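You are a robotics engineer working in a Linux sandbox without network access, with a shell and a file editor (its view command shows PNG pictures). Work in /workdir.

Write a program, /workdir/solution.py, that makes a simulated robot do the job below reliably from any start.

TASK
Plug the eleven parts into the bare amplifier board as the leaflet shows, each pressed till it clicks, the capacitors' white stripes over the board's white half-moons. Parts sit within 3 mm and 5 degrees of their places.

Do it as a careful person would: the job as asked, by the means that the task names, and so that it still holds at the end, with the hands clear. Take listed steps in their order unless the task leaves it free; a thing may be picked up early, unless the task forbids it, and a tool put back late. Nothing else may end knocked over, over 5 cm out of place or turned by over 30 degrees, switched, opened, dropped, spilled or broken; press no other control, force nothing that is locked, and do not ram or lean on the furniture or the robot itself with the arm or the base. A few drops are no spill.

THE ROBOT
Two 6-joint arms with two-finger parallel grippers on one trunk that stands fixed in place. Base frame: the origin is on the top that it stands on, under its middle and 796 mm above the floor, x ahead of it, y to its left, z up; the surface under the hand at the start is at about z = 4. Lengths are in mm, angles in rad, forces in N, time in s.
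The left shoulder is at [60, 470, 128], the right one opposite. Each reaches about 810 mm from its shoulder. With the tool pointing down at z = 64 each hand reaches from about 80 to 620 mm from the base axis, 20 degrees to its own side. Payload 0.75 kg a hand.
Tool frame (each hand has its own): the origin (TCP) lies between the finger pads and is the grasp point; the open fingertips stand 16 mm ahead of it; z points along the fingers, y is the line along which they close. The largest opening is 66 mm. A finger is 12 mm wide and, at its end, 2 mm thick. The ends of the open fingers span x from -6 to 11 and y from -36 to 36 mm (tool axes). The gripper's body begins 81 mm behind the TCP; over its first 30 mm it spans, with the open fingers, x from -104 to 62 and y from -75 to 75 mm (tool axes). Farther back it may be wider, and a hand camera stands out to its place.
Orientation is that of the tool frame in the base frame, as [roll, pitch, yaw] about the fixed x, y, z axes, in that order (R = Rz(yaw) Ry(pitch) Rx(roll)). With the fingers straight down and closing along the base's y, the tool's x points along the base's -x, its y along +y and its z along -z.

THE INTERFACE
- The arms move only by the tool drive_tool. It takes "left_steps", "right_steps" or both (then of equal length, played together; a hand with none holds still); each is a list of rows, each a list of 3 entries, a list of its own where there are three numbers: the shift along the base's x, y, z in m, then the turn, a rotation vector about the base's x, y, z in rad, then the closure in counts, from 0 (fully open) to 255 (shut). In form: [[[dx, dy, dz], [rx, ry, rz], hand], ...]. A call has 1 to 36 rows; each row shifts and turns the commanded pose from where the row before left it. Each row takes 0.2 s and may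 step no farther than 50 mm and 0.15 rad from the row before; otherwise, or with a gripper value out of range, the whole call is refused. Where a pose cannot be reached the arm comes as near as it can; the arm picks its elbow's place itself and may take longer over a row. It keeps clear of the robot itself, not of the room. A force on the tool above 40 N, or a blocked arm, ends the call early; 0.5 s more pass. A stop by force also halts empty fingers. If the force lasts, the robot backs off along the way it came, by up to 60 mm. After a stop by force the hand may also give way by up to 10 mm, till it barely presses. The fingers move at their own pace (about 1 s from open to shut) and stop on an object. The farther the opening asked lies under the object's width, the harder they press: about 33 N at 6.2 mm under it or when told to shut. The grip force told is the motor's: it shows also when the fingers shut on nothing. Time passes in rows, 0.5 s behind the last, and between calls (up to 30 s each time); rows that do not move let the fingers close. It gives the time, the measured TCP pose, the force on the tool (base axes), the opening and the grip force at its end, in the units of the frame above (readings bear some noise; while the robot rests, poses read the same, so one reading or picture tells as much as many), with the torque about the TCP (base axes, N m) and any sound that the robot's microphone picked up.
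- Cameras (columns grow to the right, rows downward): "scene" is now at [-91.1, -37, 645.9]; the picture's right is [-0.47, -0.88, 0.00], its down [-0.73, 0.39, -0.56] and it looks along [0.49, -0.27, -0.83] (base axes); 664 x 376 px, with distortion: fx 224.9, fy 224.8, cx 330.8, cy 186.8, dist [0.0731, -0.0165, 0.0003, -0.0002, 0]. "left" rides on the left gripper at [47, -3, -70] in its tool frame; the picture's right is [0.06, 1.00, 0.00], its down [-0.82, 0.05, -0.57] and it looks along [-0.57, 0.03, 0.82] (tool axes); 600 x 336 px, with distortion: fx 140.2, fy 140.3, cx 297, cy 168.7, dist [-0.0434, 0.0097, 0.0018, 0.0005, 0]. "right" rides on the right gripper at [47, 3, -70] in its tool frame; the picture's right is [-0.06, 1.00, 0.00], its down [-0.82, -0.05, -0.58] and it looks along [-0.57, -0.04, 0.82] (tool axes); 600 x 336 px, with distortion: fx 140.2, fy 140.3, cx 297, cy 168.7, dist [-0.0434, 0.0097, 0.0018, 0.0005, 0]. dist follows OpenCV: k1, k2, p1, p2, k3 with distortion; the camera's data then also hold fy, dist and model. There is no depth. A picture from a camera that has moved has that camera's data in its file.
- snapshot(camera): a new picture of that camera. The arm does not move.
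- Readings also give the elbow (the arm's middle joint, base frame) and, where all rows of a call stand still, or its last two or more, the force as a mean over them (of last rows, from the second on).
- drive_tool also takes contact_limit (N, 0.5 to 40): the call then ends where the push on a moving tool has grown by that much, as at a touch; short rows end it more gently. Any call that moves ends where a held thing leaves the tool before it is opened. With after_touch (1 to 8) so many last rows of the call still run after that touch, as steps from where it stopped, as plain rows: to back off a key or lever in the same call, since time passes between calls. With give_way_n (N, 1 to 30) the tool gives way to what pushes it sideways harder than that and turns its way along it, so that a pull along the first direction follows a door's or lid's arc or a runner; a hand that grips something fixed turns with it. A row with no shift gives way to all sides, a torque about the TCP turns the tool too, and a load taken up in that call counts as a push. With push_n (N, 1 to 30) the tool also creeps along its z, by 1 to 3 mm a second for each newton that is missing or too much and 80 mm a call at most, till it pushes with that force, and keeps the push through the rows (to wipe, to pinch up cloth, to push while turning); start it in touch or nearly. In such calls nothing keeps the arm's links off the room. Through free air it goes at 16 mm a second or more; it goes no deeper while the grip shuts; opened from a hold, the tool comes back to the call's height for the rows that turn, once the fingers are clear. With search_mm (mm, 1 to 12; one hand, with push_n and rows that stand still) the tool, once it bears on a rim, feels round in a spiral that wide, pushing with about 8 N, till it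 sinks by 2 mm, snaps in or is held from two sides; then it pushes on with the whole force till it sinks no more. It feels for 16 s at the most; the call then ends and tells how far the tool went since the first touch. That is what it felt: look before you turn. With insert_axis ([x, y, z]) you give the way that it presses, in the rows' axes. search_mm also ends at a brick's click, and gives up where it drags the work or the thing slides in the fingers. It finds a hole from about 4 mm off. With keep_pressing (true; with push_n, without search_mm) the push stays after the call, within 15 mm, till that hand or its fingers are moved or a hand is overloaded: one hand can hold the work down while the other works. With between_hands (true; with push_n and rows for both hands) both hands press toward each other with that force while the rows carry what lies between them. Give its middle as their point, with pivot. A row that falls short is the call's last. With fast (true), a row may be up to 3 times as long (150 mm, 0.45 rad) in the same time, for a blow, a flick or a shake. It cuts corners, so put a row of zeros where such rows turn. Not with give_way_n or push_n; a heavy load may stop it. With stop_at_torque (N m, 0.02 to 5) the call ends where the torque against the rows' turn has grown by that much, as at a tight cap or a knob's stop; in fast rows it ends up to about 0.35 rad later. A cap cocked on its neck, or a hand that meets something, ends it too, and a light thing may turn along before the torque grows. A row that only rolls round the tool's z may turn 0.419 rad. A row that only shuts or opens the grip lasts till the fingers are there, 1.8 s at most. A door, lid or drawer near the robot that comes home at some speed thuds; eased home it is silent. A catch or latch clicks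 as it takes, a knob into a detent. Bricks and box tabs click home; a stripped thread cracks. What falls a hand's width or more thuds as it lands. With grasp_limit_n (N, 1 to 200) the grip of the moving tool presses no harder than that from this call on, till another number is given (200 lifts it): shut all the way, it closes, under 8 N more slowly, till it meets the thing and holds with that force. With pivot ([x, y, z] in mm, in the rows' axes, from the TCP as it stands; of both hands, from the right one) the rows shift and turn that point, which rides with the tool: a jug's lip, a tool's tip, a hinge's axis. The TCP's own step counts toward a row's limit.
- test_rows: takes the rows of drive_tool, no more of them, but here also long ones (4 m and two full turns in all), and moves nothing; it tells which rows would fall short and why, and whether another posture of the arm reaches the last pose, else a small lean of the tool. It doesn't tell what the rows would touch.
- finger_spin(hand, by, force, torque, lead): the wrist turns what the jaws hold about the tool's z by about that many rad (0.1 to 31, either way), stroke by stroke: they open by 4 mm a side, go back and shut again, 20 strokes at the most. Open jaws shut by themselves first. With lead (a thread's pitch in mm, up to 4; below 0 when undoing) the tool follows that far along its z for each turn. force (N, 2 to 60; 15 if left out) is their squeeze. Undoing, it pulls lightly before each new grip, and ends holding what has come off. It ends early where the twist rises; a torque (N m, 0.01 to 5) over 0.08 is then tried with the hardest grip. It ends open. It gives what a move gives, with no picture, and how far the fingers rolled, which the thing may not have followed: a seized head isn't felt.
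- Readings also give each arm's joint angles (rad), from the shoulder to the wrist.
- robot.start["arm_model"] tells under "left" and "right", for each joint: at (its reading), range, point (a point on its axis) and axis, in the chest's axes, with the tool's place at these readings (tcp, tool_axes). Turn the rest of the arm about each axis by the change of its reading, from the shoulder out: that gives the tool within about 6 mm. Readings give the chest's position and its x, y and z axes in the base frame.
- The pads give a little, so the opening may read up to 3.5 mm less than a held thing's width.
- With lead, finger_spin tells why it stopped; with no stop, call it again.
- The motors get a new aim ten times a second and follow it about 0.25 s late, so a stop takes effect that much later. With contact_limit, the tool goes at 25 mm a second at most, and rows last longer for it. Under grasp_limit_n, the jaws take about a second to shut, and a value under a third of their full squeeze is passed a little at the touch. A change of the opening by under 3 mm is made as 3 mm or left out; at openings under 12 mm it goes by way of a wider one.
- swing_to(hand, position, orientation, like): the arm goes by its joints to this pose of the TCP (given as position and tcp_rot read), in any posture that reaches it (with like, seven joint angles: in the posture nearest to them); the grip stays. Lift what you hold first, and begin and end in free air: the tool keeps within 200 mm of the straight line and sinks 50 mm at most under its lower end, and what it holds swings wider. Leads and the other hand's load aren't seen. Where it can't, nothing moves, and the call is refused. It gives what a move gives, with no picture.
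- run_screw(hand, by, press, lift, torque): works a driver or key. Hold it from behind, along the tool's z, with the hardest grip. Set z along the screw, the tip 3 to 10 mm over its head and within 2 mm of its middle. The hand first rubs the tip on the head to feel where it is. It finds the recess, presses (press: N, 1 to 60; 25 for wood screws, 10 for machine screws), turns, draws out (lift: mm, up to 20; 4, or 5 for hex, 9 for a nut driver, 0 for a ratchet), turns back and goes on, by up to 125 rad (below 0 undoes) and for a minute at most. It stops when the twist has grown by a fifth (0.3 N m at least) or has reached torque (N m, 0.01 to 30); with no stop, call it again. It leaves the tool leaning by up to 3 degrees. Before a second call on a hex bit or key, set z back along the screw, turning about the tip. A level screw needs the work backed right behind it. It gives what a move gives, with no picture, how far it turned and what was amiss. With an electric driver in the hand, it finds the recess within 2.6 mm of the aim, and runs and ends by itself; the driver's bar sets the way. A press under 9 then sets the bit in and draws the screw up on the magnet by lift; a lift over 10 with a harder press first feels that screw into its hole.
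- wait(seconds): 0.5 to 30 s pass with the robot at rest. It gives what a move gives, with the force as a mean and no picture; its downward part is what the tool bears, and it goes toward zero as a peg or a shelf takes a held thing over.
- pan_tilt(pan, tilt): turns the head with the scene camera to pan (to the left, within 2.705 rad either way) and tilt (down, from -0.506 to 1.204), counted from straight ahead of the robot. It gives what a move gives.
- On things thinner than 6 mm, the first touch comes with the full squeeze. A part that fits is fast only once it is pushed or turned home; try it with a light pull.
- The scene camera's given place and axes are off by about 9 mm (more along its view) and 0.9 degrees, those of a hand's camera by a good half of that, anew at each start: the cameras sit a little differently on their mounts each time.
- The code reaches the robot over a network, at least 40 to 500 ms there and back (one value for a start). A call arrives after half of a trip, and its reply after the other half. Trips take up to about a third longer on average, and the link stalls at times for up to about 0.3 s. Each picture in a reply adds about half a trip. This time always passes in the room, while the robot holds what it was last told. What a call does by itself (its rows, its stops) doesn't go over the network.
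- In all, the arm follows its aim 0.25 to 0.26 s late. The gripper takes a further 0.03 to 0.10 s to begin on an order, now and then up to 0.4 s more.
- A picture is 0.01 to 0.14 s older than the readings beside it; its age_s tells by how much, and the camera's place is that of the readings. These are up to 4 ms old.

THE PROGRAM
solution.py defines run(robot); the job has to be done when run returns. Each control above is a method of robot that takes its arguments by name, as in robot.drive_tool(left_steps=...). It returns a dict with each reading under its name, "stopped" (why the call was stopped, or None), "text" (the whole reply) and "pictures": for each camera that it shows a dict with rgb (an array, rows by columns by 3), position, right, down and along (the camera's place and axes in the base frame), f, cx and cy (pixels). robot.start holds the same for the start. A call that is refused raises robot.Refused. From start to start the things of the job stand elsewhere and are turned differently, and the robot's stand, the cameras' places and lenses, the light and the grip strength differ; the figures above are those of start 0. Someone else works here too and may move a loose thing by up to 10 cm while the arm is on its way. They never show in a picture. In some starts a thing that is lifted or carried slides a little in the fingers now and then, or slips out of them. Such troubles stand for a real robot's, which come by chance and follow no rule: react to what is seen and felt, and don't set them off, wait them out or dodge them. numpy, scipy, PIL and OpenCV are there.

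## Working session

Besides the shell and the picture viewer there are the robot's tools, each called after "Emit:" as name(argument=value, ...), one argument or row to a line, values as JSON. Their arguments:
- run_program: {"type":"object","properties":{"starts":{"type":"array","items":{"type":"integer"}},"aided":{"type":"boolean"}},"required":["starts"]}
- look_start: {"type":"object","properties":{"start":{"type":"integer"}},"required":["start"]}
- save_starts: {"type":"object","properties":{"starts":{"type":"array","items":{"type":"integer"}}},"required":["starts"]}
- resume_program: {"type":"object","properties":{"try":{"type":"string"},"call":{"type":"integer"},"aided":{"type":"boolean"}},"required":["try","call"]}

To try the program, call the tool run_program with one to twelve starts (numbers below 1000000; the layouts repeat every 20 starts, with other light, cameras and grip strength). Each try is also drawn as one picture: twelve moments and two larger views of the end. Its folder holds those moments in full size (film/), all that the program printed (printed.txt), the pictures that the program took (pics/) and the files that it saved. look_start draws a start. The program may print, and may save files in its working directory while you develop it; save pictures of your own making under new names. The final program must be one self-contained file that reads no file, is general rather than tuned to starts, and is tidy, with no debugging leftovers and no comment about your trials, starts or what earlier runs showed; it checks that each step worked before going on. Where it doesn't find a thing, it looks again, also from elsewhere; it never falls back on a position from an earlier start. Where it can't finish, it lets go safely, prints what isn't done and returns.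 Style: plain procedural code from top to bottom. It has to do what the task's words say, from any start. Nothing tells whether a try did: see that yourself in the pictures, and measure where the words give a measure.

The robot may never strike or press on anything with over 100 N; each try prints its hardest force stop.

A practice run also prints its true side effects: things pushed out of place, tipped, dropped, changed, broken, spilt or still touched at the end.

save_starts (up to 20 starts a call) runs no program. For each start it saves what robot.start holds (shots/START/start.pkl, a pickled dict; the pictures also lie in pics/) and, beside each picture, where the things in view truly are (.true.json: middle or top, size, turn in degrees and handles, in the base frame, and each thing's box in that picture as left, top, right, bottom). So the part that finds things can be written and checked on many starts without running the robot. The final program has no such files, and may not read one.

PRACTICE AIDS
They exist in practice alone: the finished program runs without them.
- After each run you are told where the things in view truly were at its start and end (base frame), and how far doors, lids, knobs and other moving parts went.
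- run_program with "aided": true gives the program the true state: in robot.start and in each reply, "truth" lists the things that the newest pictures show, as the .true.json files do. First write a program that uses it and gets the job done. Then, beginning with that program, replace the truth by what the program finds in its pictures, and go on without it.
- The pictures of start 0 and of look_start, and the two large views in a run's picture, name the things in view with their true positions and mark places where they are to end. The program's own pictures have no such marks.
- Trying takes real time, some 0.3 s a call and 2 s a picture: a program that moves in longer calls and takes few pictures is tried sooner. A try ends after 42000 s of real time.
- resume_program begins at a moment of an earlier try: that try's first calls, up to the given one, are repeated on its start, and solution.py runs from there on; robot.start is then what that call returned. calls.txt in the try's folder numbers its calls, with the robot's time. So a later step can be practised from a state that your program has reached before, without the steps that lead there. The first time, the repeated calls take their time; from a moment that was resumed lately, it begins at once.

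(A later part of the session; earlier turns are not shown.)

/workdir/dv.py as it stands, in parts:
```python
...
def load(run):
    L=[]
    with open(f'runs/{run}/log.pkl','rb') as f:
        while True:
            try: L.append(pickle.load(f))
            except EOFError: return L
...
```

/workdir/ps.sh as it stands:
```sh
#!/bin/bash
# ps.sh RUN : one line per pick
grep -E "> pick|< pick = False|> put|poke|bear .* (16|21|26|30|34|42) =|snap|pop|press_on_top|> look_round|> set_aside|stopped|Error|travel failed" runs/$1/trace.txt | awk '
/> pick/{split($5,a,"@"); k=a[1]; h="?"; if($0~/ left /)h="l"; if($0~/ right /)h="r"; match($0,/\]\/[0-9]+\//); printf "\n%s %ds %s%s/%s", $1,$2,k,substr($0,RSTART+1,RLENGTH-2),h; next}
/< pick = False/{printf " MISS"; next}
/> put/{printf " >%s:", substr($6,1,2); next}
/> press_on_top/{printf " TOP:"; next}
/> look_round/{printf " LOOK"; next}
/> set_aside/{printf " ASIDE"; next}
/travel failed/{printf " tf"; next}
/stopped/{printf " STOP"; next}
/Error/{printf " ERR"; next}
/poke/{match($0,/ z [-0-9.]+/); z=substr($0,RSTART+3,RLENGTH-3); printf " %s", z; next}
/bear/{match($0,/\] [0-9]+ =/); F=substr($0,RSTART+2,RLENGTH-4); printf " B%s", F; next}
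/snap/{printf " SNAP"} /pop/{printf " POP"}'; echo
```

Emit:
run_program(
  starts=[212,213,214,215,216,217,218,219,220,224,229,235],
  aided=true,
)

```text
start 212: the program ran to its end; ended at 874 s after 418 calls; force stops 0; side effects: none; picture: runs/025_start212/film.png
truly, at the start (base frame, mm): bare amplifier board in its holder middle [357.0, -105.0, 16.0], turned -90.0 degrees; yellow transformer middle [386.0, 138.0, 25.0], turned -91.0 degrees; tall black striped capacitor middle [387.0, -255.0, 29.0], turned 90.0 degrees; tall black striped capacitor middle [383.0, 38.0, 29.0], turned -91.0 degrees; upright cooling block middle [387.0, -355.0, 27.0], turned -90.0 degrees; copper choke coil middle [387.0, -305.0, 23.0], turned -90.0 degrees; red film capacitor middle [324.0, 90.0, 23.0], turned -91.0 degrees; short blue striped capacitor middle [384.0, 88.0, 24.0], turned 89.0 degrees; orange speaker relay middle [326.0, 140.0, 22.0], turned -91.0 degrees; orange speaker relay middle [327.0, -279.0, 22.0], turned -90.0 degrees; green terminal block middle [323.0, 40.0, 21.0], turned -91.0 degrees; green terminal block middle [327.0, -331.0, 21.0], turned -90.0 degrees; white slotted parts stand middle [357.0, -305.0, 10.0], turned -90.0 degrees; pink slotted parts stand middle [354.0, 89.0, 10.0], turned -91.0 degrees; blue test lead middle [265.0, -363.0, 3.0]; solder spool middle [471.0, -295.0, 26.0], turned -65.0 degrees
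truly, at the end (base frame, mm): bare amplifier board in its holder middle [357.0, -106.0, 16.0], turned -90.0 degrees; yellow transformer middle [393.0, -48.0, 34.0], turned 90.0 degrees; tall black striped capacitor middle [393.0, -134.0, 38.0], turned -90.0 degrees; tall black striped capacitor middle [393.0, -96.0, 38.0], turned -90.0 degrees; upright cooling block middle [393.0, -172.0, 36.0], turned 90.0 degrees; copper choke coil middle [357.0, -48.0, 32.0], turned -90.0 degrees; red film capacitor middle [357.0, -96.0, 32.0], turned -90.0 degrees; short blue striped capacitor middle [357.0, -152.0, 33.0], turned -90.0 degrees; orange speaker relay middle [321.0, -83.0, 31.0], turned -90.0 degrees; orange speaker relay middle [321.0, -44.0, 32.0], turned -90.0 degrees; green terminal block middle [321.0, -169.0, 30.0], turned 90.0 degrees; green terminal block middle [321.0, -125.0, 30.0], turned -90.0 degrees; black test lead middle [238.0, -358.0, 3.0]; blue test lead middle [265.0, -363.0, 3.0]; soldering iron cord middle [273.0, 403.0, 9.0]; blue rag middle [329.0, 380.0, 15.0], its own corners [[360.0, 442.0, 1.0], [445.0, 324.0, 21.0], [342.0, 355.0, 38.0], [226.0, 486.0, 4.0]], 27% lying open
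truly, parts that move: multimeter range dial turns from -120 (shut) to 80 (open) degrees: 0 at the start, 0 to 0 on the way, 0 at the end; desoldering pump plunger slides from 0 (shut) to 85 (open) mm: -0 at the start, -0 to -0 on the way, -0 at the end
fast 11 874

start 213: the program ran to its end; ended at 1071 s after 531 calls; force stops 0; side effects: none; picture: runs/025_start213/film.png
truly, at the start (base frame, mm): bare amplifier board in its holder middle [357.0, -155.0, 16.0], turned -90.0 degrees; yellow transformer middle [387.0, 95.0, 25.0], turned -90.0 degrees; tall black striped capacitor middle [387.0, -305.0, 29.0], turned 90.0 degrees; tall black striped capacitor middle [387.0, -5.0, 29.0], turned -90.0 degrees; upright cooling block middle [387.0, -405.0, 27.0], turned -90.0 degrees; copper choke coil middle [387.0, -355.0, 23.0], turned -90.0 degrees; red film capacitor middle [268.0, 65.0, 6.0], turned 87.0 degrees; short blue striped capacitor middle [277.0, 17.0, 8.0], turned 128.0 degrees; orange speaker relay middle [327.0, 95.0, 22.0], turned -90.0 degrees; orange speaker relay middle [327.0, -329.0, 22.0], turned -90.0 degrees; green terminal block middle [327.0, -5.0, 21.0], turned -90.0 degrees; green terminal block middle [327.0, -381.0, 21.0], turned -90.0 degrees; pink slotted parts stand middle [357.0, 45.0, 10.0], turned -90.0 degrees; black test probe middle [233.0, -99.0, 6.0], turned 91.0 degrees; red test probe middle [269.0, -114.0, 6.0], turned 87.0 degrees; amplifier leaflet middle [513.0, -87.0, 147.0], turned -90.0 degrees
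truly, at the end (base frame, mm): bare amplifier board in its holder middle [356.0, -156.0, 16.0], turned -90.0 degrees; yellow transformer middle [392.0, -97.0, 34.0], turned -90.0 degrees; tall black striped capacitor middle [392.0, -146.0, 38.0], turned -90.0 degrees; tall black striped capacitor middle [392.0, -184.0, 38.0], turned -90.0 degrees; upright cooling block middle [393.0, -221.0, 36.0], turned 90.0 degrees; copper choke coil middle [356.0, -98.0, 32.0], turned 90.0 degrees; red film capacitor middle [356.0, -146.0, 32.0], turned 90.0 degrees; short blue striped capacitor middle [357.0, -202.0, 33.0], turned -90.0 degrees; orange speaker relay middle [320.0, -134.0, 31.0], turned 90.0 degrees; orange speaker relay middle [320.0, -94.0, 31.0], turned -90.0 degrees; green terminal block middle [321.0, -220.0, 30.0], turned -90.0 degrees; green terminal block middle [320.0, -176.0, 30.0], turned -90.0 degrees; soldering iron cord middle [273.0, 353.0, 9.0]; black test lead middle [238.0, -408.0, 3.0]; blue test lead middle [265.0, -413.0, 3.0]; blue rag middle [329.0, 330.0, 15.0], its own corners [[360.0, 392.0, 1.0], [445.0, 274.0, 21.0], [342.0, 305.0, 38.0], [226.0, 436.0, 4.0]], 27% lying open
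truly, parts that move: multimeter range dial turns from -120 (shut) to 80 (open) degrees: 0 at the start, 0 to 0 on the way, 0 at the end; desoldering pump plunger slides from 0 (shut) to 85 (open) mm: -0 at the start, -0 to -0 on the way, -0 at the end
fast 11 1070

start 214: the program ran to its end; ended at 946 s after 476 calls; force stops 0; side effects: none; picture: runs/025_start214/film.png
truly, at the start (base frame, mm): bare amplifier board in its holder middle [357.0, -105.0, 16.0], turned -90.0 degrees; yellow transformer middle [387.0, 145.0, 25.0], turned -90.0 degrees; tall black striped capacitor middle [387.0, -255.0, 29.0], turned 90.0 degrees; tall black striped capacitor middle [387.0, 45.0, 29.0], turned -90.0 degrees; upright cooling block middle [387.0, -355.0, 27.0], turned -90.0 degrees; copper choke coil middle [387.0, -305.0, 23.0], turned -90.0 degrees; red film capacitor middle [327.0, 95.0, 23.0], turned -90.0 degrees; short blue striped capacitor middle [390.0, 12.0, 11.0], turned 3.0 degrees; orange speaker relay middle [327.0, 145.0, 22.0], turned -90.0 degrees; orange speaker relay middle [327.0, -279.0, 22.0], turned -90.0 degrees; green terminal block middle [327.0, 45.0, 21.0], turned -90.0 degrees; green terminal block middle [327.0, -331.0, 21.0], turned -90.0 degrees; amplifier leaflet middle [513.0, -37.0, 147.0], turned -90.0 degrees; pink slotted parts stand middle [357.0, 95.0, 10.0], turned -90.0 degrees; white slotted parts stand middle [357.0, -305.0, 10.0], turned -90.0 degrees; solder spool middle [471.0, -295.0, 26.0], turned -65.0 degrees
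truly, at the end (base frame, mm): bare amplifier board in its holder middle [357.0, -105.0, 16.0], turned -90.0 degrees; yellow transformer middle [393.0, -47.0, 34.0], turned 91.0 degrees; tall black striped capacitor middle [393.0, -96.0, 38.0], turned -90.0 degrees; tall black striped capacitor middle [393.0, -134.0, 38.0], turned -90.0 degrees; upright cooling block middle [393.0, -171.0, 36.0], turned 90.0 degrees; copper choke coil middle [357.0, -47.0, 32.0], turned 90.0 degrees; red film capacitor middle [357.0, -96.0, 32.0], turned 90.0 degrees; short blue striped capacitor middle [357.0, -152.0, 33.0], turned -90.0 degrees; orange speaker relay middle [321.0, -83.0, 31.0], turned -90.0 degrees; orange speaker relay middle [321.0, -44.0, 31.0], turned -90.0 degrees; green terminal block middle [321.0, -169.0, 30.0], turned 89.0 degrees; green terminal block middle [321.0, -125.0, 30.0], turned -91.0 degrees; black test lead middle [238.0, -358.0, 3.0]; blue test lead middle [265.0, -363.0, 3.0]; soldering iron cord middle [273.0, 403.0, 9.0]; blue rag middle [329.0, 380.0, 15.0], its own corners [[360.0, 442.0, 1.0], [445.0, 324.0, 21.0], [342.0, 355.0, 38.0], [226.0, 486.0, 4.0]], 27% lying open
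truly, parts that move: multimeter range dial turns from -120 (shut) to 80 (open) degrees: 0 at the start, 0 to 0 on the way, 0 at the end; desoldering pump plunger slides from 0 (shut) to 85 (open) mm: -0 at the start, -0 to -0 on the way, -0 at the end
fast 11 945

start 215: the program ran to its end; ended at 1321 s after 638 calls; force stops 0; side effects: none; picture: runs/025_start215/film.png
truly, at the start (base frame, mm): bare amplifier board in its holder middle [357.0, -105.0, 16.0], turned -90.0 degrees; yellow transformer middle [387.0, 145.0, 25.0], turned -90.0 degrees; tall black striped capacitor middle [381.0, -254.0, 29.0], turned 92.0 degrees; tall black striped capacitor middle [414.0, 10.0, 13.0], turned -110.0 degrees; upright cooling block middle [385.0, -354.0, 27.0], turned -88.0 degrees; copper choke coil middle [383.0, -304.0, 23.0], turned -88.0 degrees; red film capacitor middle [327.0, 95.0, 23.0], turned -90.0 degrees; short blue striped capacitor middle [387.0, 95.0, 24.0], turned 90.0 degrees; orange speaker relay middle [327.0, 145.0, 22.0], turned -90.0 degrees; orange speaker relay middle [322.0, -280.0, 22.0], turned -88.0 degrees; green terminal block middle [272.0, 23.0, 11.0], turned -90.0 degrees; green terminal block middle [324.0, -332.0, 21.0], turned -88.0 degrees; pink slotted parts stand middle [357.0, 95.0, 10.0], turned -90.0 degrees; amplifier leaflet middle [513.0, -37.0, 147.0], turned -90.0 degrees; white slotted parts stand middle [353.0, -305.0, 10.0], turned -88.0 degrees; solder spool middle [471.0, -295.0, 26.0], turned -65.0 degrees
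truly, at the end (base frame, mm): bare amplifier board in its holder middle [359.0, -110.0, 16.0], turned -91.0 degrees; yellow transformer middle [396.0, -53.0, 34.0], turned -90.0 degrees; tall black striped capacitor middle [395.0, -102.0, 38.0], turned -91.0 degrees; tall black striped capacitor middle [395.0, -140.0, 38.0], turned -91.0 degrees; upright cooling block middle [394.0, -177.0, 36.0], turned 89.0 degrees; copper choke coil middle [360.0, -52.0, 32.0], turned -91.0 degrees; red film capacitor middle [359.0, -101.0, 32.0], turned -91.0 degrees; short blue striped capacitor middle [358.0, -157.0, 33.0], turned -91.0 degrees; orange speaker relay middle [324.0, -87.0, 32.0], turned -91.0 degrees; orange speaker relay middle [324.0, -48.0, 31.0], turned -91.0 degrees; green terminal block middle [322.0, -174.0, 30.0], turned 89.0 degrees; green terminal block middle [323.0, -130.0, 30.0], turned -91.0 degrees; black test lead middle [238.0, -358.0, 3.0]; blue test lead middle [265.0, -363.0, 3.0]; soldering iron cord middle [273.0, 403.0, 9.0]; blue rag middle [329.0, 380.0, 15.0], its own corners [[360.0, 442.0, 1.0], [445.0, 324.0, 21.0], [342.0, 355.0, 38.0], [226.0, 486.0, 4.0]], 27% lying open
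truly, parts that move: multimeter range dial turns from -120 (shut) to 80 (open) degrees: 0 at the start, 0 to 0 on the way, 0 at the end; desoldering pump plunger slides from 0 (shut) to 85 (open) mm: -0 at the start, -0 to -0 on the way, -0 at the end; multimeter needle turns from -3 (shut) to 96 (open) degrees: -0 at the start, -0 to -0 on the way, -0 at the end
fast 11 1321

start 216: the program ran to its end; ended at 1139 s after 545 calls; force stops 1, the hardest at 47 N; side effects: none; picture: runs/025_start216/film.png
truly, at the start (base frame, mm): bare amplifier board in its holder middle [357.0, -105.0, 16.0], turned -90.0 degrees; yellow transformer middle [387.0, 145.0, 25.0], turned -90.0 degrees; tall black striped capacitor middle [387.0, -255.0, 29.0], turned 90.0 degrees; tall black striped capacitor middle [387.0, 45.0, 29.0], turned -90.0 degrees; upright cooling block middle [387.0, -355.0, 27.0], turned -90.0 degrees; copper choke coil middle [387.0, -305.0, 23.0], turned -90.0 degrees; red film capacitor middle [271.0, 39.0, 13.0], turned -102.0 degrees; short blue striped capacitor middle [355.0, 12.0, 11.0], turned 4.0 degrees; orange speaker relay middle [327.0, 145.0, 22.0], turned -90.0 degrees; orange speaker relay middle [327.0, -279.0, 22.0], turned -90.0 degrees; green terminal block middle [327.0, 45.0, 21.0], turned -90.0 degrees; green terminal block middle [327.0, -331.0, 21.0], turned -90.0 degrees; pink slotted parts stand middle [357.0, 95.0, 10.0], turned -90.0 degrees; black test probe middle [233.0, -49.0, 6.0], turned 91.0 degrees; amplifier leaflet middle [513.0, -37.0, 147.0], turned -90.0 degrees; red test probe middle [269.0, -64.0, 6.0], turned 87.0 degrees
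truly, at the end (base frame, mm): bare amplifier board in its holder middle [357.0, -105.0, 16.0], turned -90.0 degrees; yellow transformer middle [393.0, -47.0, 34.0], turned -90.0 degrees; tall black striped capacitor middle [392.0, -134.0, 38.0], turned -90.0 degrees; tall black striped capacitor middle [393.0, -96.0, 39.0], turned -90.0 degrees; upright cooling block middle [392.0, -171.0, 36.0], turned 90.0 degrees; copper choke coil middle [357.0, -47.0, 32.0], turned 90.0 degrees; red film capacitor middle [357.0, -96.0, 32.0], turned 90.0 degrees; short blue striped capacitor middle [356.0, -151.0, 33.0], turned -90.0 degrees; orange speaker relay middle [321.0, -82.0, 31.0], turned -90.0 degrees; orange speaker relay middle [321.0, -44.0, 31.0], turned -90.0 degrees; green terminal block middle [320.0, -169.0, 30.0], turned 89.0 degrees; green terminal block middle [321.0, -125.0, 30.0], turned -90.0 degrees; black test lead middle [238.0, -358.0, 3.0]; blue test lead middle [265.0, -363.0, 3.0]; soldering iron cord middle [273.0, 403.0, 9.0]; blue rag middle [329.0, 380.0, 15.0], its own corners [[360.0, 442.0, 1.0], [444.0, 324.0, 21.0], [342.0, 355.0, 38.0], [225.0, 486.0, 4.0]], 27% lying open
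truly, parts that move: multimeter range dial turns from -120 (shut) to 80 (open) degrees: 0 at the start, 0 to 0 on the way, 0 at the end; desoldering pump plunger slides from 0 (shut) to 85 (open) mm: -0 at the start, -0 to -0 on the way, -0 at the end
fast 11 1139

start 217: the program ran to its end; ended at 1301 s after 541 calls; force stops 0; side effects: none; picture: runs/025_start217/film.png
truly, at the start (base frame, mm): bare amplifier board in its holder middle [357.0, -155.0, 16.0], turned -90.0 degrees; yellow transformer middle [387.0, 95.0, 25.0], turned -90.0 degrees; tall black striped capacitor middle [387.0, -305.0, 29.0], turned 90.0 degrees; tall black striped capacitor middle [228.0, 37.0, 9.0], turned -173.0 degrees; upright cooling block middle [387.0, -405.0, 27.0], turned -90.0 degrees; copper choke coil middle [387.0, -355.0, 23.0], turned -90.0 degrees; red film capacitor middle [327.0, 45.0, 23.0], turned -90.0 degrees; short blue striped capacitor middle [387.0, 45.0, 24.0], turned 90.0 degrees; orange speaker relay middle [327.0, 95.0, 22.0], turned -90.0 degrees; orange speaker relay middle [327.0, -329.0, 22.0], turned -90.0 degrees; green terminal block middle [282.0, -46.0, 9.0], turned 123.0 degrees; green terminal block middle [327.0, -381.0, 21.0], turned -90.0 degrees; pink slotted parts stand middle [357.0, 45.0, 10.0], turned -90.0 degrees; amplifier leaflet middle [513.0, -87.0, 147.0], turned -90.0 degrees; cream power strip middle [409.0, 203.0, 17.0], turned -147.0 degrees; soldering iron plug middle [462.0, 234.0, 27.0], turned -147.0 degrees
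truly, at the end (base frame, mm): bare amplifier board in its holder middle [357.0, -156.0, 16.0], turned -90.0 degrees; yellow transformer middle [393.0, -98.0, 34.0], turned -90.0 degrees; tall black striped capacitor middle [393.0, -146.0, 38.0], turned -90.0 degrees; tall black striped capacitor middle [393.0, -184.0, 38.0], turned -90.0 degrees; upright cooling block middle [393.0, -222.0, 36.0], turned 90.0 degrees; copper choke coil middle [357.0, -98.0, 32.0], turned 89.0 degrees; red film capacitor middle [357.0, -146.0, 32.0], turned -90.0 degrees; short blue striped capacitor middle [357.0, -202.0, 33.0], turned -90.0 degrees; orange speaker relay middle [321.0, -134.0, 31.0], turned 90.0 degrees; orange speaker relay middle [321.0, -94.0, 31.0], turned -90.0 degrees; green terminal block middle [321.0, -220.0, 30.0], turned 90.0 degrees; green terminal block middle [321.0, -176.0, 30.0], turned -90.0 degrees; soldering iron cord middle [273.0, 353.0, 9.0]; black test lead middle [238.0, -408.0, 3.0]; blue test lead middle [265.0, -413.0, 3.0]; blue rag middle [329.0, 330.0, 15.0], its own corners [[360.0, 392.0, 1.0], [444.0, 274.0, 21.0], [342.0, 305.0, 38.0], [225.0, 436.0, 4.0]], 27% lying open
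truly, parts that move: multimeter range dial turns from -120 (shut) to 80 (open) degrees: 0 at the start, 0 to 0 on the way, 0 at the end; multimeter needle turns from -3 (shut) to 96 (open) degrees: -0 at the start, -0 to -0 on the way, -0 at the end; desoldering pump plunger slides from 0 (shut) to 85 (open) mm: -0 at the start, -0 to -0 on the way, -0 at the end
fast 11 1300

start 218: the program ran to its end; ended at 1080 s after 515 calls; force stops 0; side effects: none; picture: runs/025_start218/film.png
truly, at the start (base frame, mm): bare amplifier board in its holder middle [361.0, -115.0, 16.0], turned -90.0 degrees; yellow transformer middle [387.0, 145.0, 25.0], turned -90.0 degrees; tall black striped capacitor middle [387.0, -255.0, 29.0], turned 90.0 degrees; tall black striped capacitor middle [239.0, 33.0, 9.0], turned 0.0 degrees; upright cooling block middle [387.0, -355.0, 27.0], turned -90.0 degrees; copper choke coil middle [387.0, -305.0, 23.0], turned -90.0 degrees; red film capacitor middle [327.0, 95.0, 23.0], turned -90.0 degrees; short blue striped capacitor middle [253.0, 102.0, 7.0], turned -16.0 degrees; orange speaker relay middle [327.0, 145.0, 22.0], turned -90.0 degrees; orange speaker relay middle [327.0, -279.0, 22.0], turned -90.0 degrees; green terminal block middle [327.0, 45.0, 21.0], turned -90.0 degrees; green terminal block middle [327.0, -331.0, 21.0], turned -90.0 degrees; white slotted parts stand middle [357.0, -305.0, 10.0], turned -90.0 degrees; solder spool middle [471.0, -295.0, 26.0], turned -65.0 degrees; multimeter range dial middle [363.0, -453.0, 42.0], turned to 0.0 degrees (shut -120.0, open 80.0); pink slotted parts stand middle [357.0, 95.0, 10.0], turned -90.0 degrees
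truly, at the end (base frame, mm): bare amplifier board in its holder middle [360.0, -115.0, 16.0], turned -90.0 degrees; yellow transformer middle [396.0, -57.0, 34.0], turned 90.0 degrees; tall black striped capacitor middle [396.0, -106.0, 38.0], turned -90.0 degrees; tall black striped capacitor middle [396.0, -144.0, 38.0], turned -90.0 degrees; upright cooling block middle [396.0, -181.0, 36.0], turned 90.0 degrees; copper choke coil middle [360.0, -57.0, 32.0], turned -89.0 degrees; red film capacitor middle [360.0, -106.0, 32.0], turned -90.0 degrees; short blue striped capacitor middle [360.0, -162.0, 33.0], turned -90.0 degrees; orange speaker relay middle [324.0, -93.0, 31.0], turned -90.0 degrees; orange speaker relay middle [324.0, -54.0, 31.0], turned -90.0 degrees; green terminal block middle [324.0, -179.0, 30.0], turned 90.0 degrees; green terminal block middle [324.0, -135.0, 30.0], turned -90.0 degrees; black test lead middle [238.0, -358.0, 3.0]; blue test lead middle [265.0, -363.0, 3.0]; soldering iron cord middle [273.0, 403.0, 9.0]; blue rag middle [329.0, 380.0, 15.0], its own corners [[360.0, 442.0, 1.0], [445.0, 324.0, 21.0], [342.0, 355.0, 38.0], [226.0, 486.0, 4.0]], 27% lying open
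truly, parts that move: multimeter range dial turns from -120 (shut) to 80 (open) degrees: 0 at the start, 0 to 0 on the way, 0 at the end; desoldering pump plunger slides from 0 (shut) to 85 (open) mm: -0 at the start, -0 to -0 on the way, -0 at the end
fast 11 1079

start 219: the program ran to its end; ended at 1047 s after 474 calls; force stops 0; side effects: none; picture: runs/025_start219/film.png
truly, at the start (base frame, mm): bare amplifier board in its holder middle [357.0, -105.0, 16.0], turned -90.0 degrees; yellow transformer middle [387.0, 145.0, 25.0], turned -90.0 degrees; tall black striped capacitor middle [378.0, -248.0, 29.0], turned 90.0 degrees; tall black striped capacitor middle [387.0, 45.0, 29.0], turned -90.0 degrees; upright cooling block middle [378.0, -348.0, 27.0], turned -90.0 degrees; copper choke coil middle [378.0, -298.0, 23.0], turned -90.0 degrees; red film capacitor middle [327.0, 95.0, 23.0], turned -90.0 degrees; short blue striped capacitor middle [358.0, 5.0, 11.0], turned -10.0 degrees; orange speaker relay middle [327.0, 145.0, 22.0], turned -90.0 degrees; orange speaker relay middle [318.0, -272.0, 22.0], turned -90.0 degrees; green terminal block middle [281.0, 29.0, 6.0], turned -80.0 degrees; green terminal block middle [318.0, -324.0, 21.0], turned -90.0 degrees; pink slotted parts stand middle [357.0, 95.0, 10.0], turned -90.0 degrees; white slotted parts stand middle [348.0, -298.0, 10.0], turned -90.0 degrees; solder spool middle [471.0, -295.0, 26.0], turned -65.0 degrees; amplifier leaflet middle [513.0, -37.0, 147.0], turned -90.0 degrees
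truly, at the end (base frame, mm): bare amplifier board in its holder middle [358.0, -105.0, 16.0], turned -90.0 degrees; yellow transformer middle [393.0, -46.0, 34.0], turned -89.0 degrees; tall black striped capacitor middle [393.0, -95.0, 38.0], turned -90.0 degrees; tall black striped capacitor middle [394.0, -133.0, 38.0], turned -90.0 degrees; upright cooling block middle [394.0, -170.0, 36.0], turned 90.0 degrees; copper choke coil middle [357.0, -47.0, 32.0], turned -89.0 degrees; red film capacitor middle [357.0, -95.0, 32.0], turned -90.0 degrees; short blue striped capacitor middle [358.0, -151.0, 33.0], turned -90.0 degrees; orange speaker relay middle [321.0, -83.0, 31.0], turned -90.0 degrees; orange speaker relay middle [321.0, -43.0, 31.0], turned -90.0 degrees; green terminal block middle [322.0, -169.0, 30.0], turned 90.0 degrees; green terminal block middle [322.0, -125.0, 30.0], turned -90.0 degrees; black test lead middle [238.0, -358.0, 3.0]; blue test lead middle [265.0, -363.0, 3.0]; soldering iron cord middle [273.0, 403.0, 9.0]; blue rag middle [329.0, 380.0, 15.0], its own corners [[360.0, 442.0, 1.0], [445.0, 324.0, 21.0], [342.0, 355.0, 38.0], [226.0, 486.0, 4.0]], 27% lying open
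truly, parts that move: multimeter range dial turns from -120 (shut) to 80 (open) degrees: 0 at the start, 0 to 0 on the way, 0 at the end
fast 11 1046

start 220: the program ran to its end; ended at 1554 s after 707 calls; force stops 1, the hardest at 40 N; side effects: none; picture: runs/025_start220/film.png
truly, at the start (base frame, mm): bare amplifier board in its holder middle [357.0, -105.0, 16.0], turned -90.0 degrees; yellow transformer middle [387.0, 145.0, 25.0], turned -90.0 degrees; tall black striped capacitor middle [387.0, -255.0, 29.0], turned 90.0 degrees; tall black striped capacitor middle [387.0, 45.0, 29.0], turned -90.0 degrees; upright cooling block middle [387.0, -355.0, 27.0], turned -90.0 degrees; copper choke coil middle [387.0, -305.0, 23.0], turned -90.0 degrees; red film capacitor middle [262.0, 68.0, 13.0], turned -25.0 degrees; short blue striped capacitor middle [427.0, 49.0, 11.0], turned 116.0 degrees; orange speaker relay middle [276.0, 145.0, 9.0], turned 88.0 degrees; orange speaker relay middle [327.0, -279.0, 22.0], turned -90.0 degrees; green terminal block middle [327.0, 45.0, 21.0], turned -90.0 degrees; green terminal block middle [327.0, -331.0, 21.0], turned -90.0 degrees; amplifier leaflet middle [513.0, -37.0, 147.0], turned -90.0 degrees; pink slotted parts stand middle [357.0, 95.0, 10.0], turned -90.0 degrees; red test probe middle [269.0, -64.0, 6.0], turned 87.0 degrees; white slotted parts stand middle [357.0, -305.0, 10.0], turned -90.0 degrees
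truly, at the end (base frame, mm): bare amplifier board in its holder middle [354.0, -108.0, 16.0], turned -92.0 degrees; yellow transformer middle [392.0, -51.0, 34.0], turned 88.0 degrees; tall black striped capacitor middle [390.0, -100.0, 38.0], turned -92.0 degrees; tall black striped capacitor middle [389.0, -138.0, 38.0], turned -92.0 degrees; upright cooling block middle [388.0, -175.0, 36.0], turned 88.0 degrees; copper choke coil middle [356.0, -50.0, 32.0], turned 88.0 degrees; red film capacitor middle [354.0, -98.0, 32.0], turned -92.0 degrees; short blue striped capacitor middle [352.0, -154.0, 33.0], turned -92.0 degrees; orange speaker relay middle [319.0, -85.0, 31.0], turned 88.0 degrees; orange speaker relay middle [320.0, -45.0, 31.0], turned -92.0 degrees; green terminal block middle [316.0, -171.0, 30.0], turned 87.0 degrees; green terminal block middle [317.0, -127.0, 30.0], turned -92.0 degrees; black test lead middle [238.0, -358.0, 3.0]; blue test lead middle [265.0, -363.0, 3.0]; soldering iron cord middle [273.0, 403.0, 9.0]; blue rag middle [329.0, 380.0, 15.0], its own corners [[360.0, 442.0, 1.0], [445.0, 324.0, 21.0], [342.0, 355.0, 38.0], [226.0, 486.0, 4.0]], 27% lying open
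truly, parts that move: multimeter range dial turns from -120 (shut) to 80 (open) degrees: 0 at the start, 0 to 0 on the way, 0 at the end; desoldering pump plunger slides from 0 (shut) to 85 (open) mm: -0 at the start, -0 to -0 on the way, -0 at the end
fast 11 1553

start 224: the program ran to its end; ended at 1274 s after 585 calls; force stops 0; side effects: none; picture: runs/025_start224/film.png
truly, at the start (base frame, mm): bare amplifier board in its holder middle [357.0, -105.0, 16.0], turned -90.0 degrees; yellow transformer middle [274.0, 27.0, 12.0], turned -105.0 degrees; tall black striped capacitor middle [389.0, -260.0, 29.0], turned 90.0 degrees; tall black striped capacitor middle [387.0, 45.0, 29.0], turned -90.0 degrees; upright cooling block middle [390.0, -360.0, 27.0], turned -90.0 degrees; copper choke coil middle [390.0, -310.0, 23.0], turned -90.0 degrees; red film capacitor middle [332.0, 5.0, 10.0], turned -103.0 degrees; short blue striped capacitor middle [385.0, 11.0, 10.0], turned -101.0 degrees; orange speaker relay middle [327.0, 145.0, 22.0], turned -90.0 degrees; orange speaker relay middle [329.0, -284.0, 22.0], turned -90.0 degrees; green terminal block middle [286.0, 71.0, 10.0], turned 95.0 degrees; green terminal block middle [330.0, -336.0, 21.0], turned -90.0 degrees; pink slotted parts stand middle [357.0, 95.0, 10.0], turned -90.0 degrees; amplifier leaflet middle [513.0, -37.0, 147.0], turned -90.0 degrees; red test probe middle [269.0, -64.0, 6.0], turned 87.0 degrees; black test probe middle [233.0, -49.0, 6.0], turned 91.0 degrees
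truly, at the end (base frame, mm): bare amplifier board in its holder middle [357.0, -105.0, 16.0], turned -90.0 degrees; yellow transformer middle [393.0, -47.0, 34.0], turned -90.0 degrees; tall black striped capacitor middle [393.0, -134.0, 38.0], turned -90.0 degrees; tall black striped capacitor middle [393.0, -96.0, 38.0], turned -90.0 degrees; upright cooling block middle [393.0, -171.0, 36.0], turned 90.0 degrees; copper choke coil middle [357.0, -47.0, 32.0], turned 90.0 degrees; red film capacitor middle [357.0, -96.0, 32.0], turned 90.0 degrees; short blue striped capacitor middle [357.0, -152.0, 33.0], turned -90.0 degrees; orange speaker relay middle [321.0, -82.0, 31.0], turned -90.0 degrees; orange speaker relay middle [321.0, -44.0, 31.0], turned -90.0 degrees; green terminal block middle [321.0, -169.0, 30.0], turned 90.0 degrees; green terminal block middle [321.0, -125.0, 30.0], turned -90.0 degrees; black test lead middle [238.0, -358.0, 3.0]; blue test lead middle [265.0, -363.0, 3.0]; soldering iron cord middle [273.0, 403.0, 9.0]; blue rag middle [329.0, 380.0, 15.0], its own corners [[360.0, 442.0, 1.0], [445.0, 324.0, 21.0], [342.0, 355.0, 38.0], [226.0, 486.0, 4.0]], 27% lying open
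truly, parts that move: multimeter range dial turns from -120 (shut) to 80 (open) degrees: 0 at the start, 0 to 0 on the way, 0 at the end; desoldering pump plunger slides from 0 (shut) to 85 (open) mm: -0 at the start, -0 to -0 on the way, -0 at the end
fast 11 1274

start 229: the program ran to its end; ended at 1263 s after 592 calls; force stops 0; side effects: none; picture: runs/025_start229/film.png
truly, at the start (base frame, mm): bare amplifier board in its holder middle [357.0, -105.0, 16.0], turned -90.0 degrees; yellow transformer middle [387.0, 145.0, 25.0], turned -90.0 degrees; tall black striped capacitor middle [387.0, -255.0, 29.0], turned 90.0 degrees; tall black striped capacitor middle [387.0, 45.0, 29.0], turned -90.0 degrees; upright cooling block middle [387.0, -355.0, 27.0], turned -90.0 degrees; copper choke coil middle [387.0, -305.0, 23.0], turned -90.0 degrees; red film capacitor middle [327.0, 95.0, 23.0], turned -90.0 degrees; short blue striped capacitor middle [363.0, 10.0, 11.0], turned -7.0 degrees; orange speaker relay middle [272.0, 65.0, 8.0], turned -179.0 degrees; orange speaker relay middle [327.0, -279.0, 22.0], turned -90.0 degrees; green terminal block middle [283.0, 123.0, 9.0], turned -90.0 degrees; green terminal block middle [327.0, -331.0, 21.0], turned -90.0 degrees; pink slotted parts stand middle [357.0, 95.0, 10.0], turned -90.0 degrees; amplifier leaflet middle [513.0, -37.0, 147.0], turned -90.0 degrees; cream power strip middle [409.0, 253.0, 17.0], turned -147.0 degrees; red test probe middle [269.0, -64.0, 6.0], turned 87.0 degrees
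truly, at the end (base frame, mm): bare amplifier board in its holder middle [357.0, -105.0, 16.0], turned -90.0 degrees; yellow transformer middle [393.0, -47.0, 34.0], turned -90.0 degrees; tall black striped capacitor middle [393.0, -96.0, 38.0], turned -90.0 degrees; tall black striped capacitor middle [393.0, -134.0, 38.0], turned -90.0 degrees; upright cooling block middle [393.0, -171.0, 36.0], turned 90.0 degrees; copper choke coil middle [357.0, -47.0, 32.0], turned 90.0 degrees; red film capacitor middle [357.0, -96.0, 32.0], turned 90.0 degrees; short blue striped capacitor middle [357.0, -152.0, 33.0], turned -90.0 degrees; orange speaker relay middle [321.0, -83.0, 31.0], turned 90.0 degrees; orange speaker relay middle [321.0, -44.0, 31.0], turned -90.0 degrees; green terminal block middle [321.0, -169.0, 30.0], turned 90.0 degrees; green terminal block middle [321.0, -125.0, 30.0], turned -90.0 degrees; black test lead middle [238.0, -358.0, 3.0]; blue test lead middle [265.0, -363.0, 3.0]; soldering iron cord middle [273.0, 403.0, 9.0]; blue rag middle [329.0, 380.0, 15.0], its own corners [[360.0, 442.0, 1.0], [445.0, 324.0, 21.0], [342.0, 355.0, 38.0], [226.0, 486.0, 4.0]], 27% lying open
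truly, parts that move: multimeter range dial turns from -120 (shut) to 80 (open) degrees: 0 at the start, 0 to 0 on the way, 0 at the end
fast 11 1262

start 235: the program ran to its end; ended at 1166 s after 586 calls; force stops 0; side effects: none; picture: runs/025_start235/film.png
truly, at the start (base frame, mm): bare amplifier board in its holder middle [357.0, -105.0, 16.0], turned -90.0 degrees; yellow transformer middle [387.0, 145.0, 25.0], turned -90.0 degrees; tall black striped capacitor middle [381.0, -254.0, 29.0], turned 92.0 degrees; tall black striped capacitor middle [414.0, 10.0, 13.0], turned -110.0 degrees; upright cooling block middle [385.0, -354.0, 27.0], turned -88.0 degrees; copper choke coil middle [383.0, -304.0, 23.0], turned -88.0 degrees; red film capacitor middle [327.0, 95.0, 23.0], turned -90.0 degrees; short blue striped capacitor middle [387.0, 95.0, 24.0], turned 90.0 degrees; orange speaker relay middle [327.0, 145.0, 22.0], turned -90.0 degrees; orange speaker relay middle [322.0, -280.0, 22.0], turned -88.0 degrees; green terminal block middle [272.0, 23.0, 11.0], turned -90.0 degrees; green terminal block middle [324.0, -332.0, 21.0], turned -88.0 degrees; pink slotted parts stand middle [357.0, 95.0, 10.0], turned -90.0 degrees; amplifier leaflet middle [513.0, -37.0, 147.0], turned -90.0 degrees; cream power strip middle [409.0, 253.0, 17.0], turned -147.0 degrees; white slotted parts stand middle [353.0, -305.0, 10.0], turned -88.0 degrees
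truly, at the end (base frame, mm): bare amplifier board in its holder middle [360.0, -112.0, 16.0], turned -92.0 degrees; yellow transformer middle [398.0, -56.0, 34.0], turned -92.0 degrees; tall black striped capacitor middle [396.0, -104.0, 38.0], turned -92.0 degrees; tall black striped capacitor middle [395.0, -142.0, 38.0], turned -92.0 degrees; upright cooling block middle [393.0, -179.0, 36.0], turned 88.0 degrees; copper choke coil middle [362.0, -54.0, 32.0], turned -92.0 degrees; red film capacitor middle [360.0, -103.0, 32.0], turned -92.0 degrees; short blue striped capacitor middle [358.0, -159.0, 33.0], turned -92.0 degrees; orange speaker relay middle [325.0, -89.0, 31.0], turned -92.0 degrees; orange speaker relay middle [326.0, -49.0, 31.0], turned -92.0 degrees; green terminal block middle [322.0, -175.0, 30.0], turned 87.0 degrees; green terminal block middle [323.0, -131.0, 30.0], turned -92.0 degrees; black test lead middle [238.0, -358.0, 3.0]; blue test lead middle [265.0, -363.0, 3.0]; soldering iron cord middle [273.0, 403.0, 9.0]; blue rag middle [329.0, 380.0, 15.0], its own corners [[360.0, 442.0, 1.0], [445.0, 324.0, 21.0], [342.0, 355.0, 38.0], [226.0, 486.0, 4.0]], 27% lying open
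truly, parts that move: multimeter range dial turns from -120 (shut) to 80 (open) degrees: 0 at the start, 0 to 0 on the way, 0 at the end; multimeter needle turns from -3 (shut) to 96 (open) degrees: -0 at the start, -0 to -0 on the way, -0 at the end
fast 11 1166
```

```bash
cd /workdir; cat > v13.py <<'EOF'
import pickle,glob,sys,numpy as np
for d in sorted(glob.glob('runs/%s_start*'%sys.argv[1])):
    last={}; heard=[]; i=0
    with open(d+'/log.pkl','rb') as f:
        while True:
            try: n,k,o=pickle.load(f)
            except Exception: break
            i+=1
            if o.get('heard') and 'snap' not in str(o['heard']): heard.append((i,str(o['heard'])[:20]))
            if 'left the tool' in str(o.get('stopped')): heard.append((i,'left'))
            tr=o.get('truth')
            if tr:
                T=tr if isinstance(tr,list) else tr['things']
                for t in T:
                    if 'bare amp' in t['name']: b=np.array(t['centre'])
                for t in T:
                    if any(w in t['name'] for w in ('capacitor','choke','relay','terminal','cooling','transformer')):
                        c=np.array(t['centre'])-b
                        if abs(c[0])<50 and abs(c[1])<80 and c[2]<24.5: last[(t['name'].split()[1],round(c[0]/36),round(c[1]/38))]=(t['tilt'],c[2])
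    print(d[5:],[(k[0],v) for k,v in last.items() if v[0]>1],heard)
EOF
python v13.py 023; python v13.py 025; for s in 212 213 214 215 216 217 218 219 220 224 229 235; do echo $s $(./ps.sh 025_start$s | grep -E "MISS|ASIDE|LOOK|STOP|POP|ERR|tf" | cut -c1-140 | tr '\n' ';'); done
```

```text
023_start200 [] []
023_start201 [('black', (2, np.float64(22.0)))] []
023_start202 [] []
023_start203 [] []
023_start204 [] []
023_start205 [] []
023_start206 [] []
023_start207 [] []
023_start208 [] []
023_start209 [] []
023_start210 [('transformer', (2, np.float64(24.0)))] []
023_start211 [('black', (2, np.float64(22.0)))] []
025_start212 [] []
025_start213 [] []
025_start214 [] []
025_start215 [] []
025_start216 [] []
025_start217 [('blue', (2, np.float64(17.0)))] []
025_start218 [] []
025_start219 [] []
025_start220 [] []
025_start224 [('speaker', (2, np.float64(15.0)))] []
025_start229 [] []
025_start235 [('black', (2, np.float64(22.0)))] []
212
213 306 622s blue/77/r MISS;
214
215 375 714s tall/0/r >bo: 5.2 5.7 5.8 4.0 B16 SNAP B21 LOOK;468 935s tall/91/l MISS;509 1064s tall/90/r >sl: 5.7 6.1 6.4 6.2 6.1 6.2 6.3 6.0 >sl: >sl: >sl: 6.3 -0.0 LOOK;
216 426 894s tall/0/r >bo: 4.4 6.2 5.5 B16 B16 B21 B26 STOP B30 TOP: SNAP;
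217
218
219
220 400 930s blue/0/r >bo: 4.7 8.1 7.3 7.2 7.2 7.1 7.0 7.1 >bo: 7.6 5.2 B16 B21 B21 B21 B26 TOP: B16 B16 B21 B26 B30 STOP B34;
224
229
235 413 774s tall/0/r >bo: 5.9 3.8 B16 B16 SNAP B21 LOOK;
```

```bash
cd /workdir; ./ps.sh 025_start216 | tail -4; grep -E "lean_of" runs/025_start216/trace.txt | cut -c1-170
```

```text
378 796s coole/0/r >bo: 5.6 1.8 B16 SNAP B21
401 840s trans/0/l >bo: 6.4 1.3 B16 SNAP B21
426 894s tall/0/r >bo: 4.4 6.2 5.5 B16 B16 B21 B26 STOP B30 TOP: SNAP
472 976s tall/0/r >bo: 5.6 5.9 5.9 5.9 5.6 5.5 5.5 6.1 >bo: 5.9 6.3 6.0 6.3 6.1 6.1 6.0 6.2 >bo: 6.3 4.6 SNAP B16
292  594.7    - lean_of choke@T[350.2 -47.8  25.2]/0/179 view = 1.81 TR d[-0.3  0.   0.5] yaw 0 (90) tilt 0/0 g1.48 m0.09 n492
378  796.4    - lean_of blue @T[ 350.1 -151.8   25.3]/0/0 view = 0.89 TR d[ 0.2 -0.   0. ] yaw 0 (-90) tilt 0/0 g1.97 m0.50 n375
472  976.9    - lean_of tall @T[385.9 -95.9  26. ]/0/0 view = 1.09 TR d[-0.1 -0.8  1.5] yaw 0 (-90) tilt 0/0 g1.06 m1.48 n586
542 1131.6    - lean_of tall @T[ 385.6 -134.2   25.7]/0/0 view = 0.78 TR d[-0.9 -0.9  0.5] yaw 0 (-90) tilt 1/0 g0.93 m1.25 n646
```

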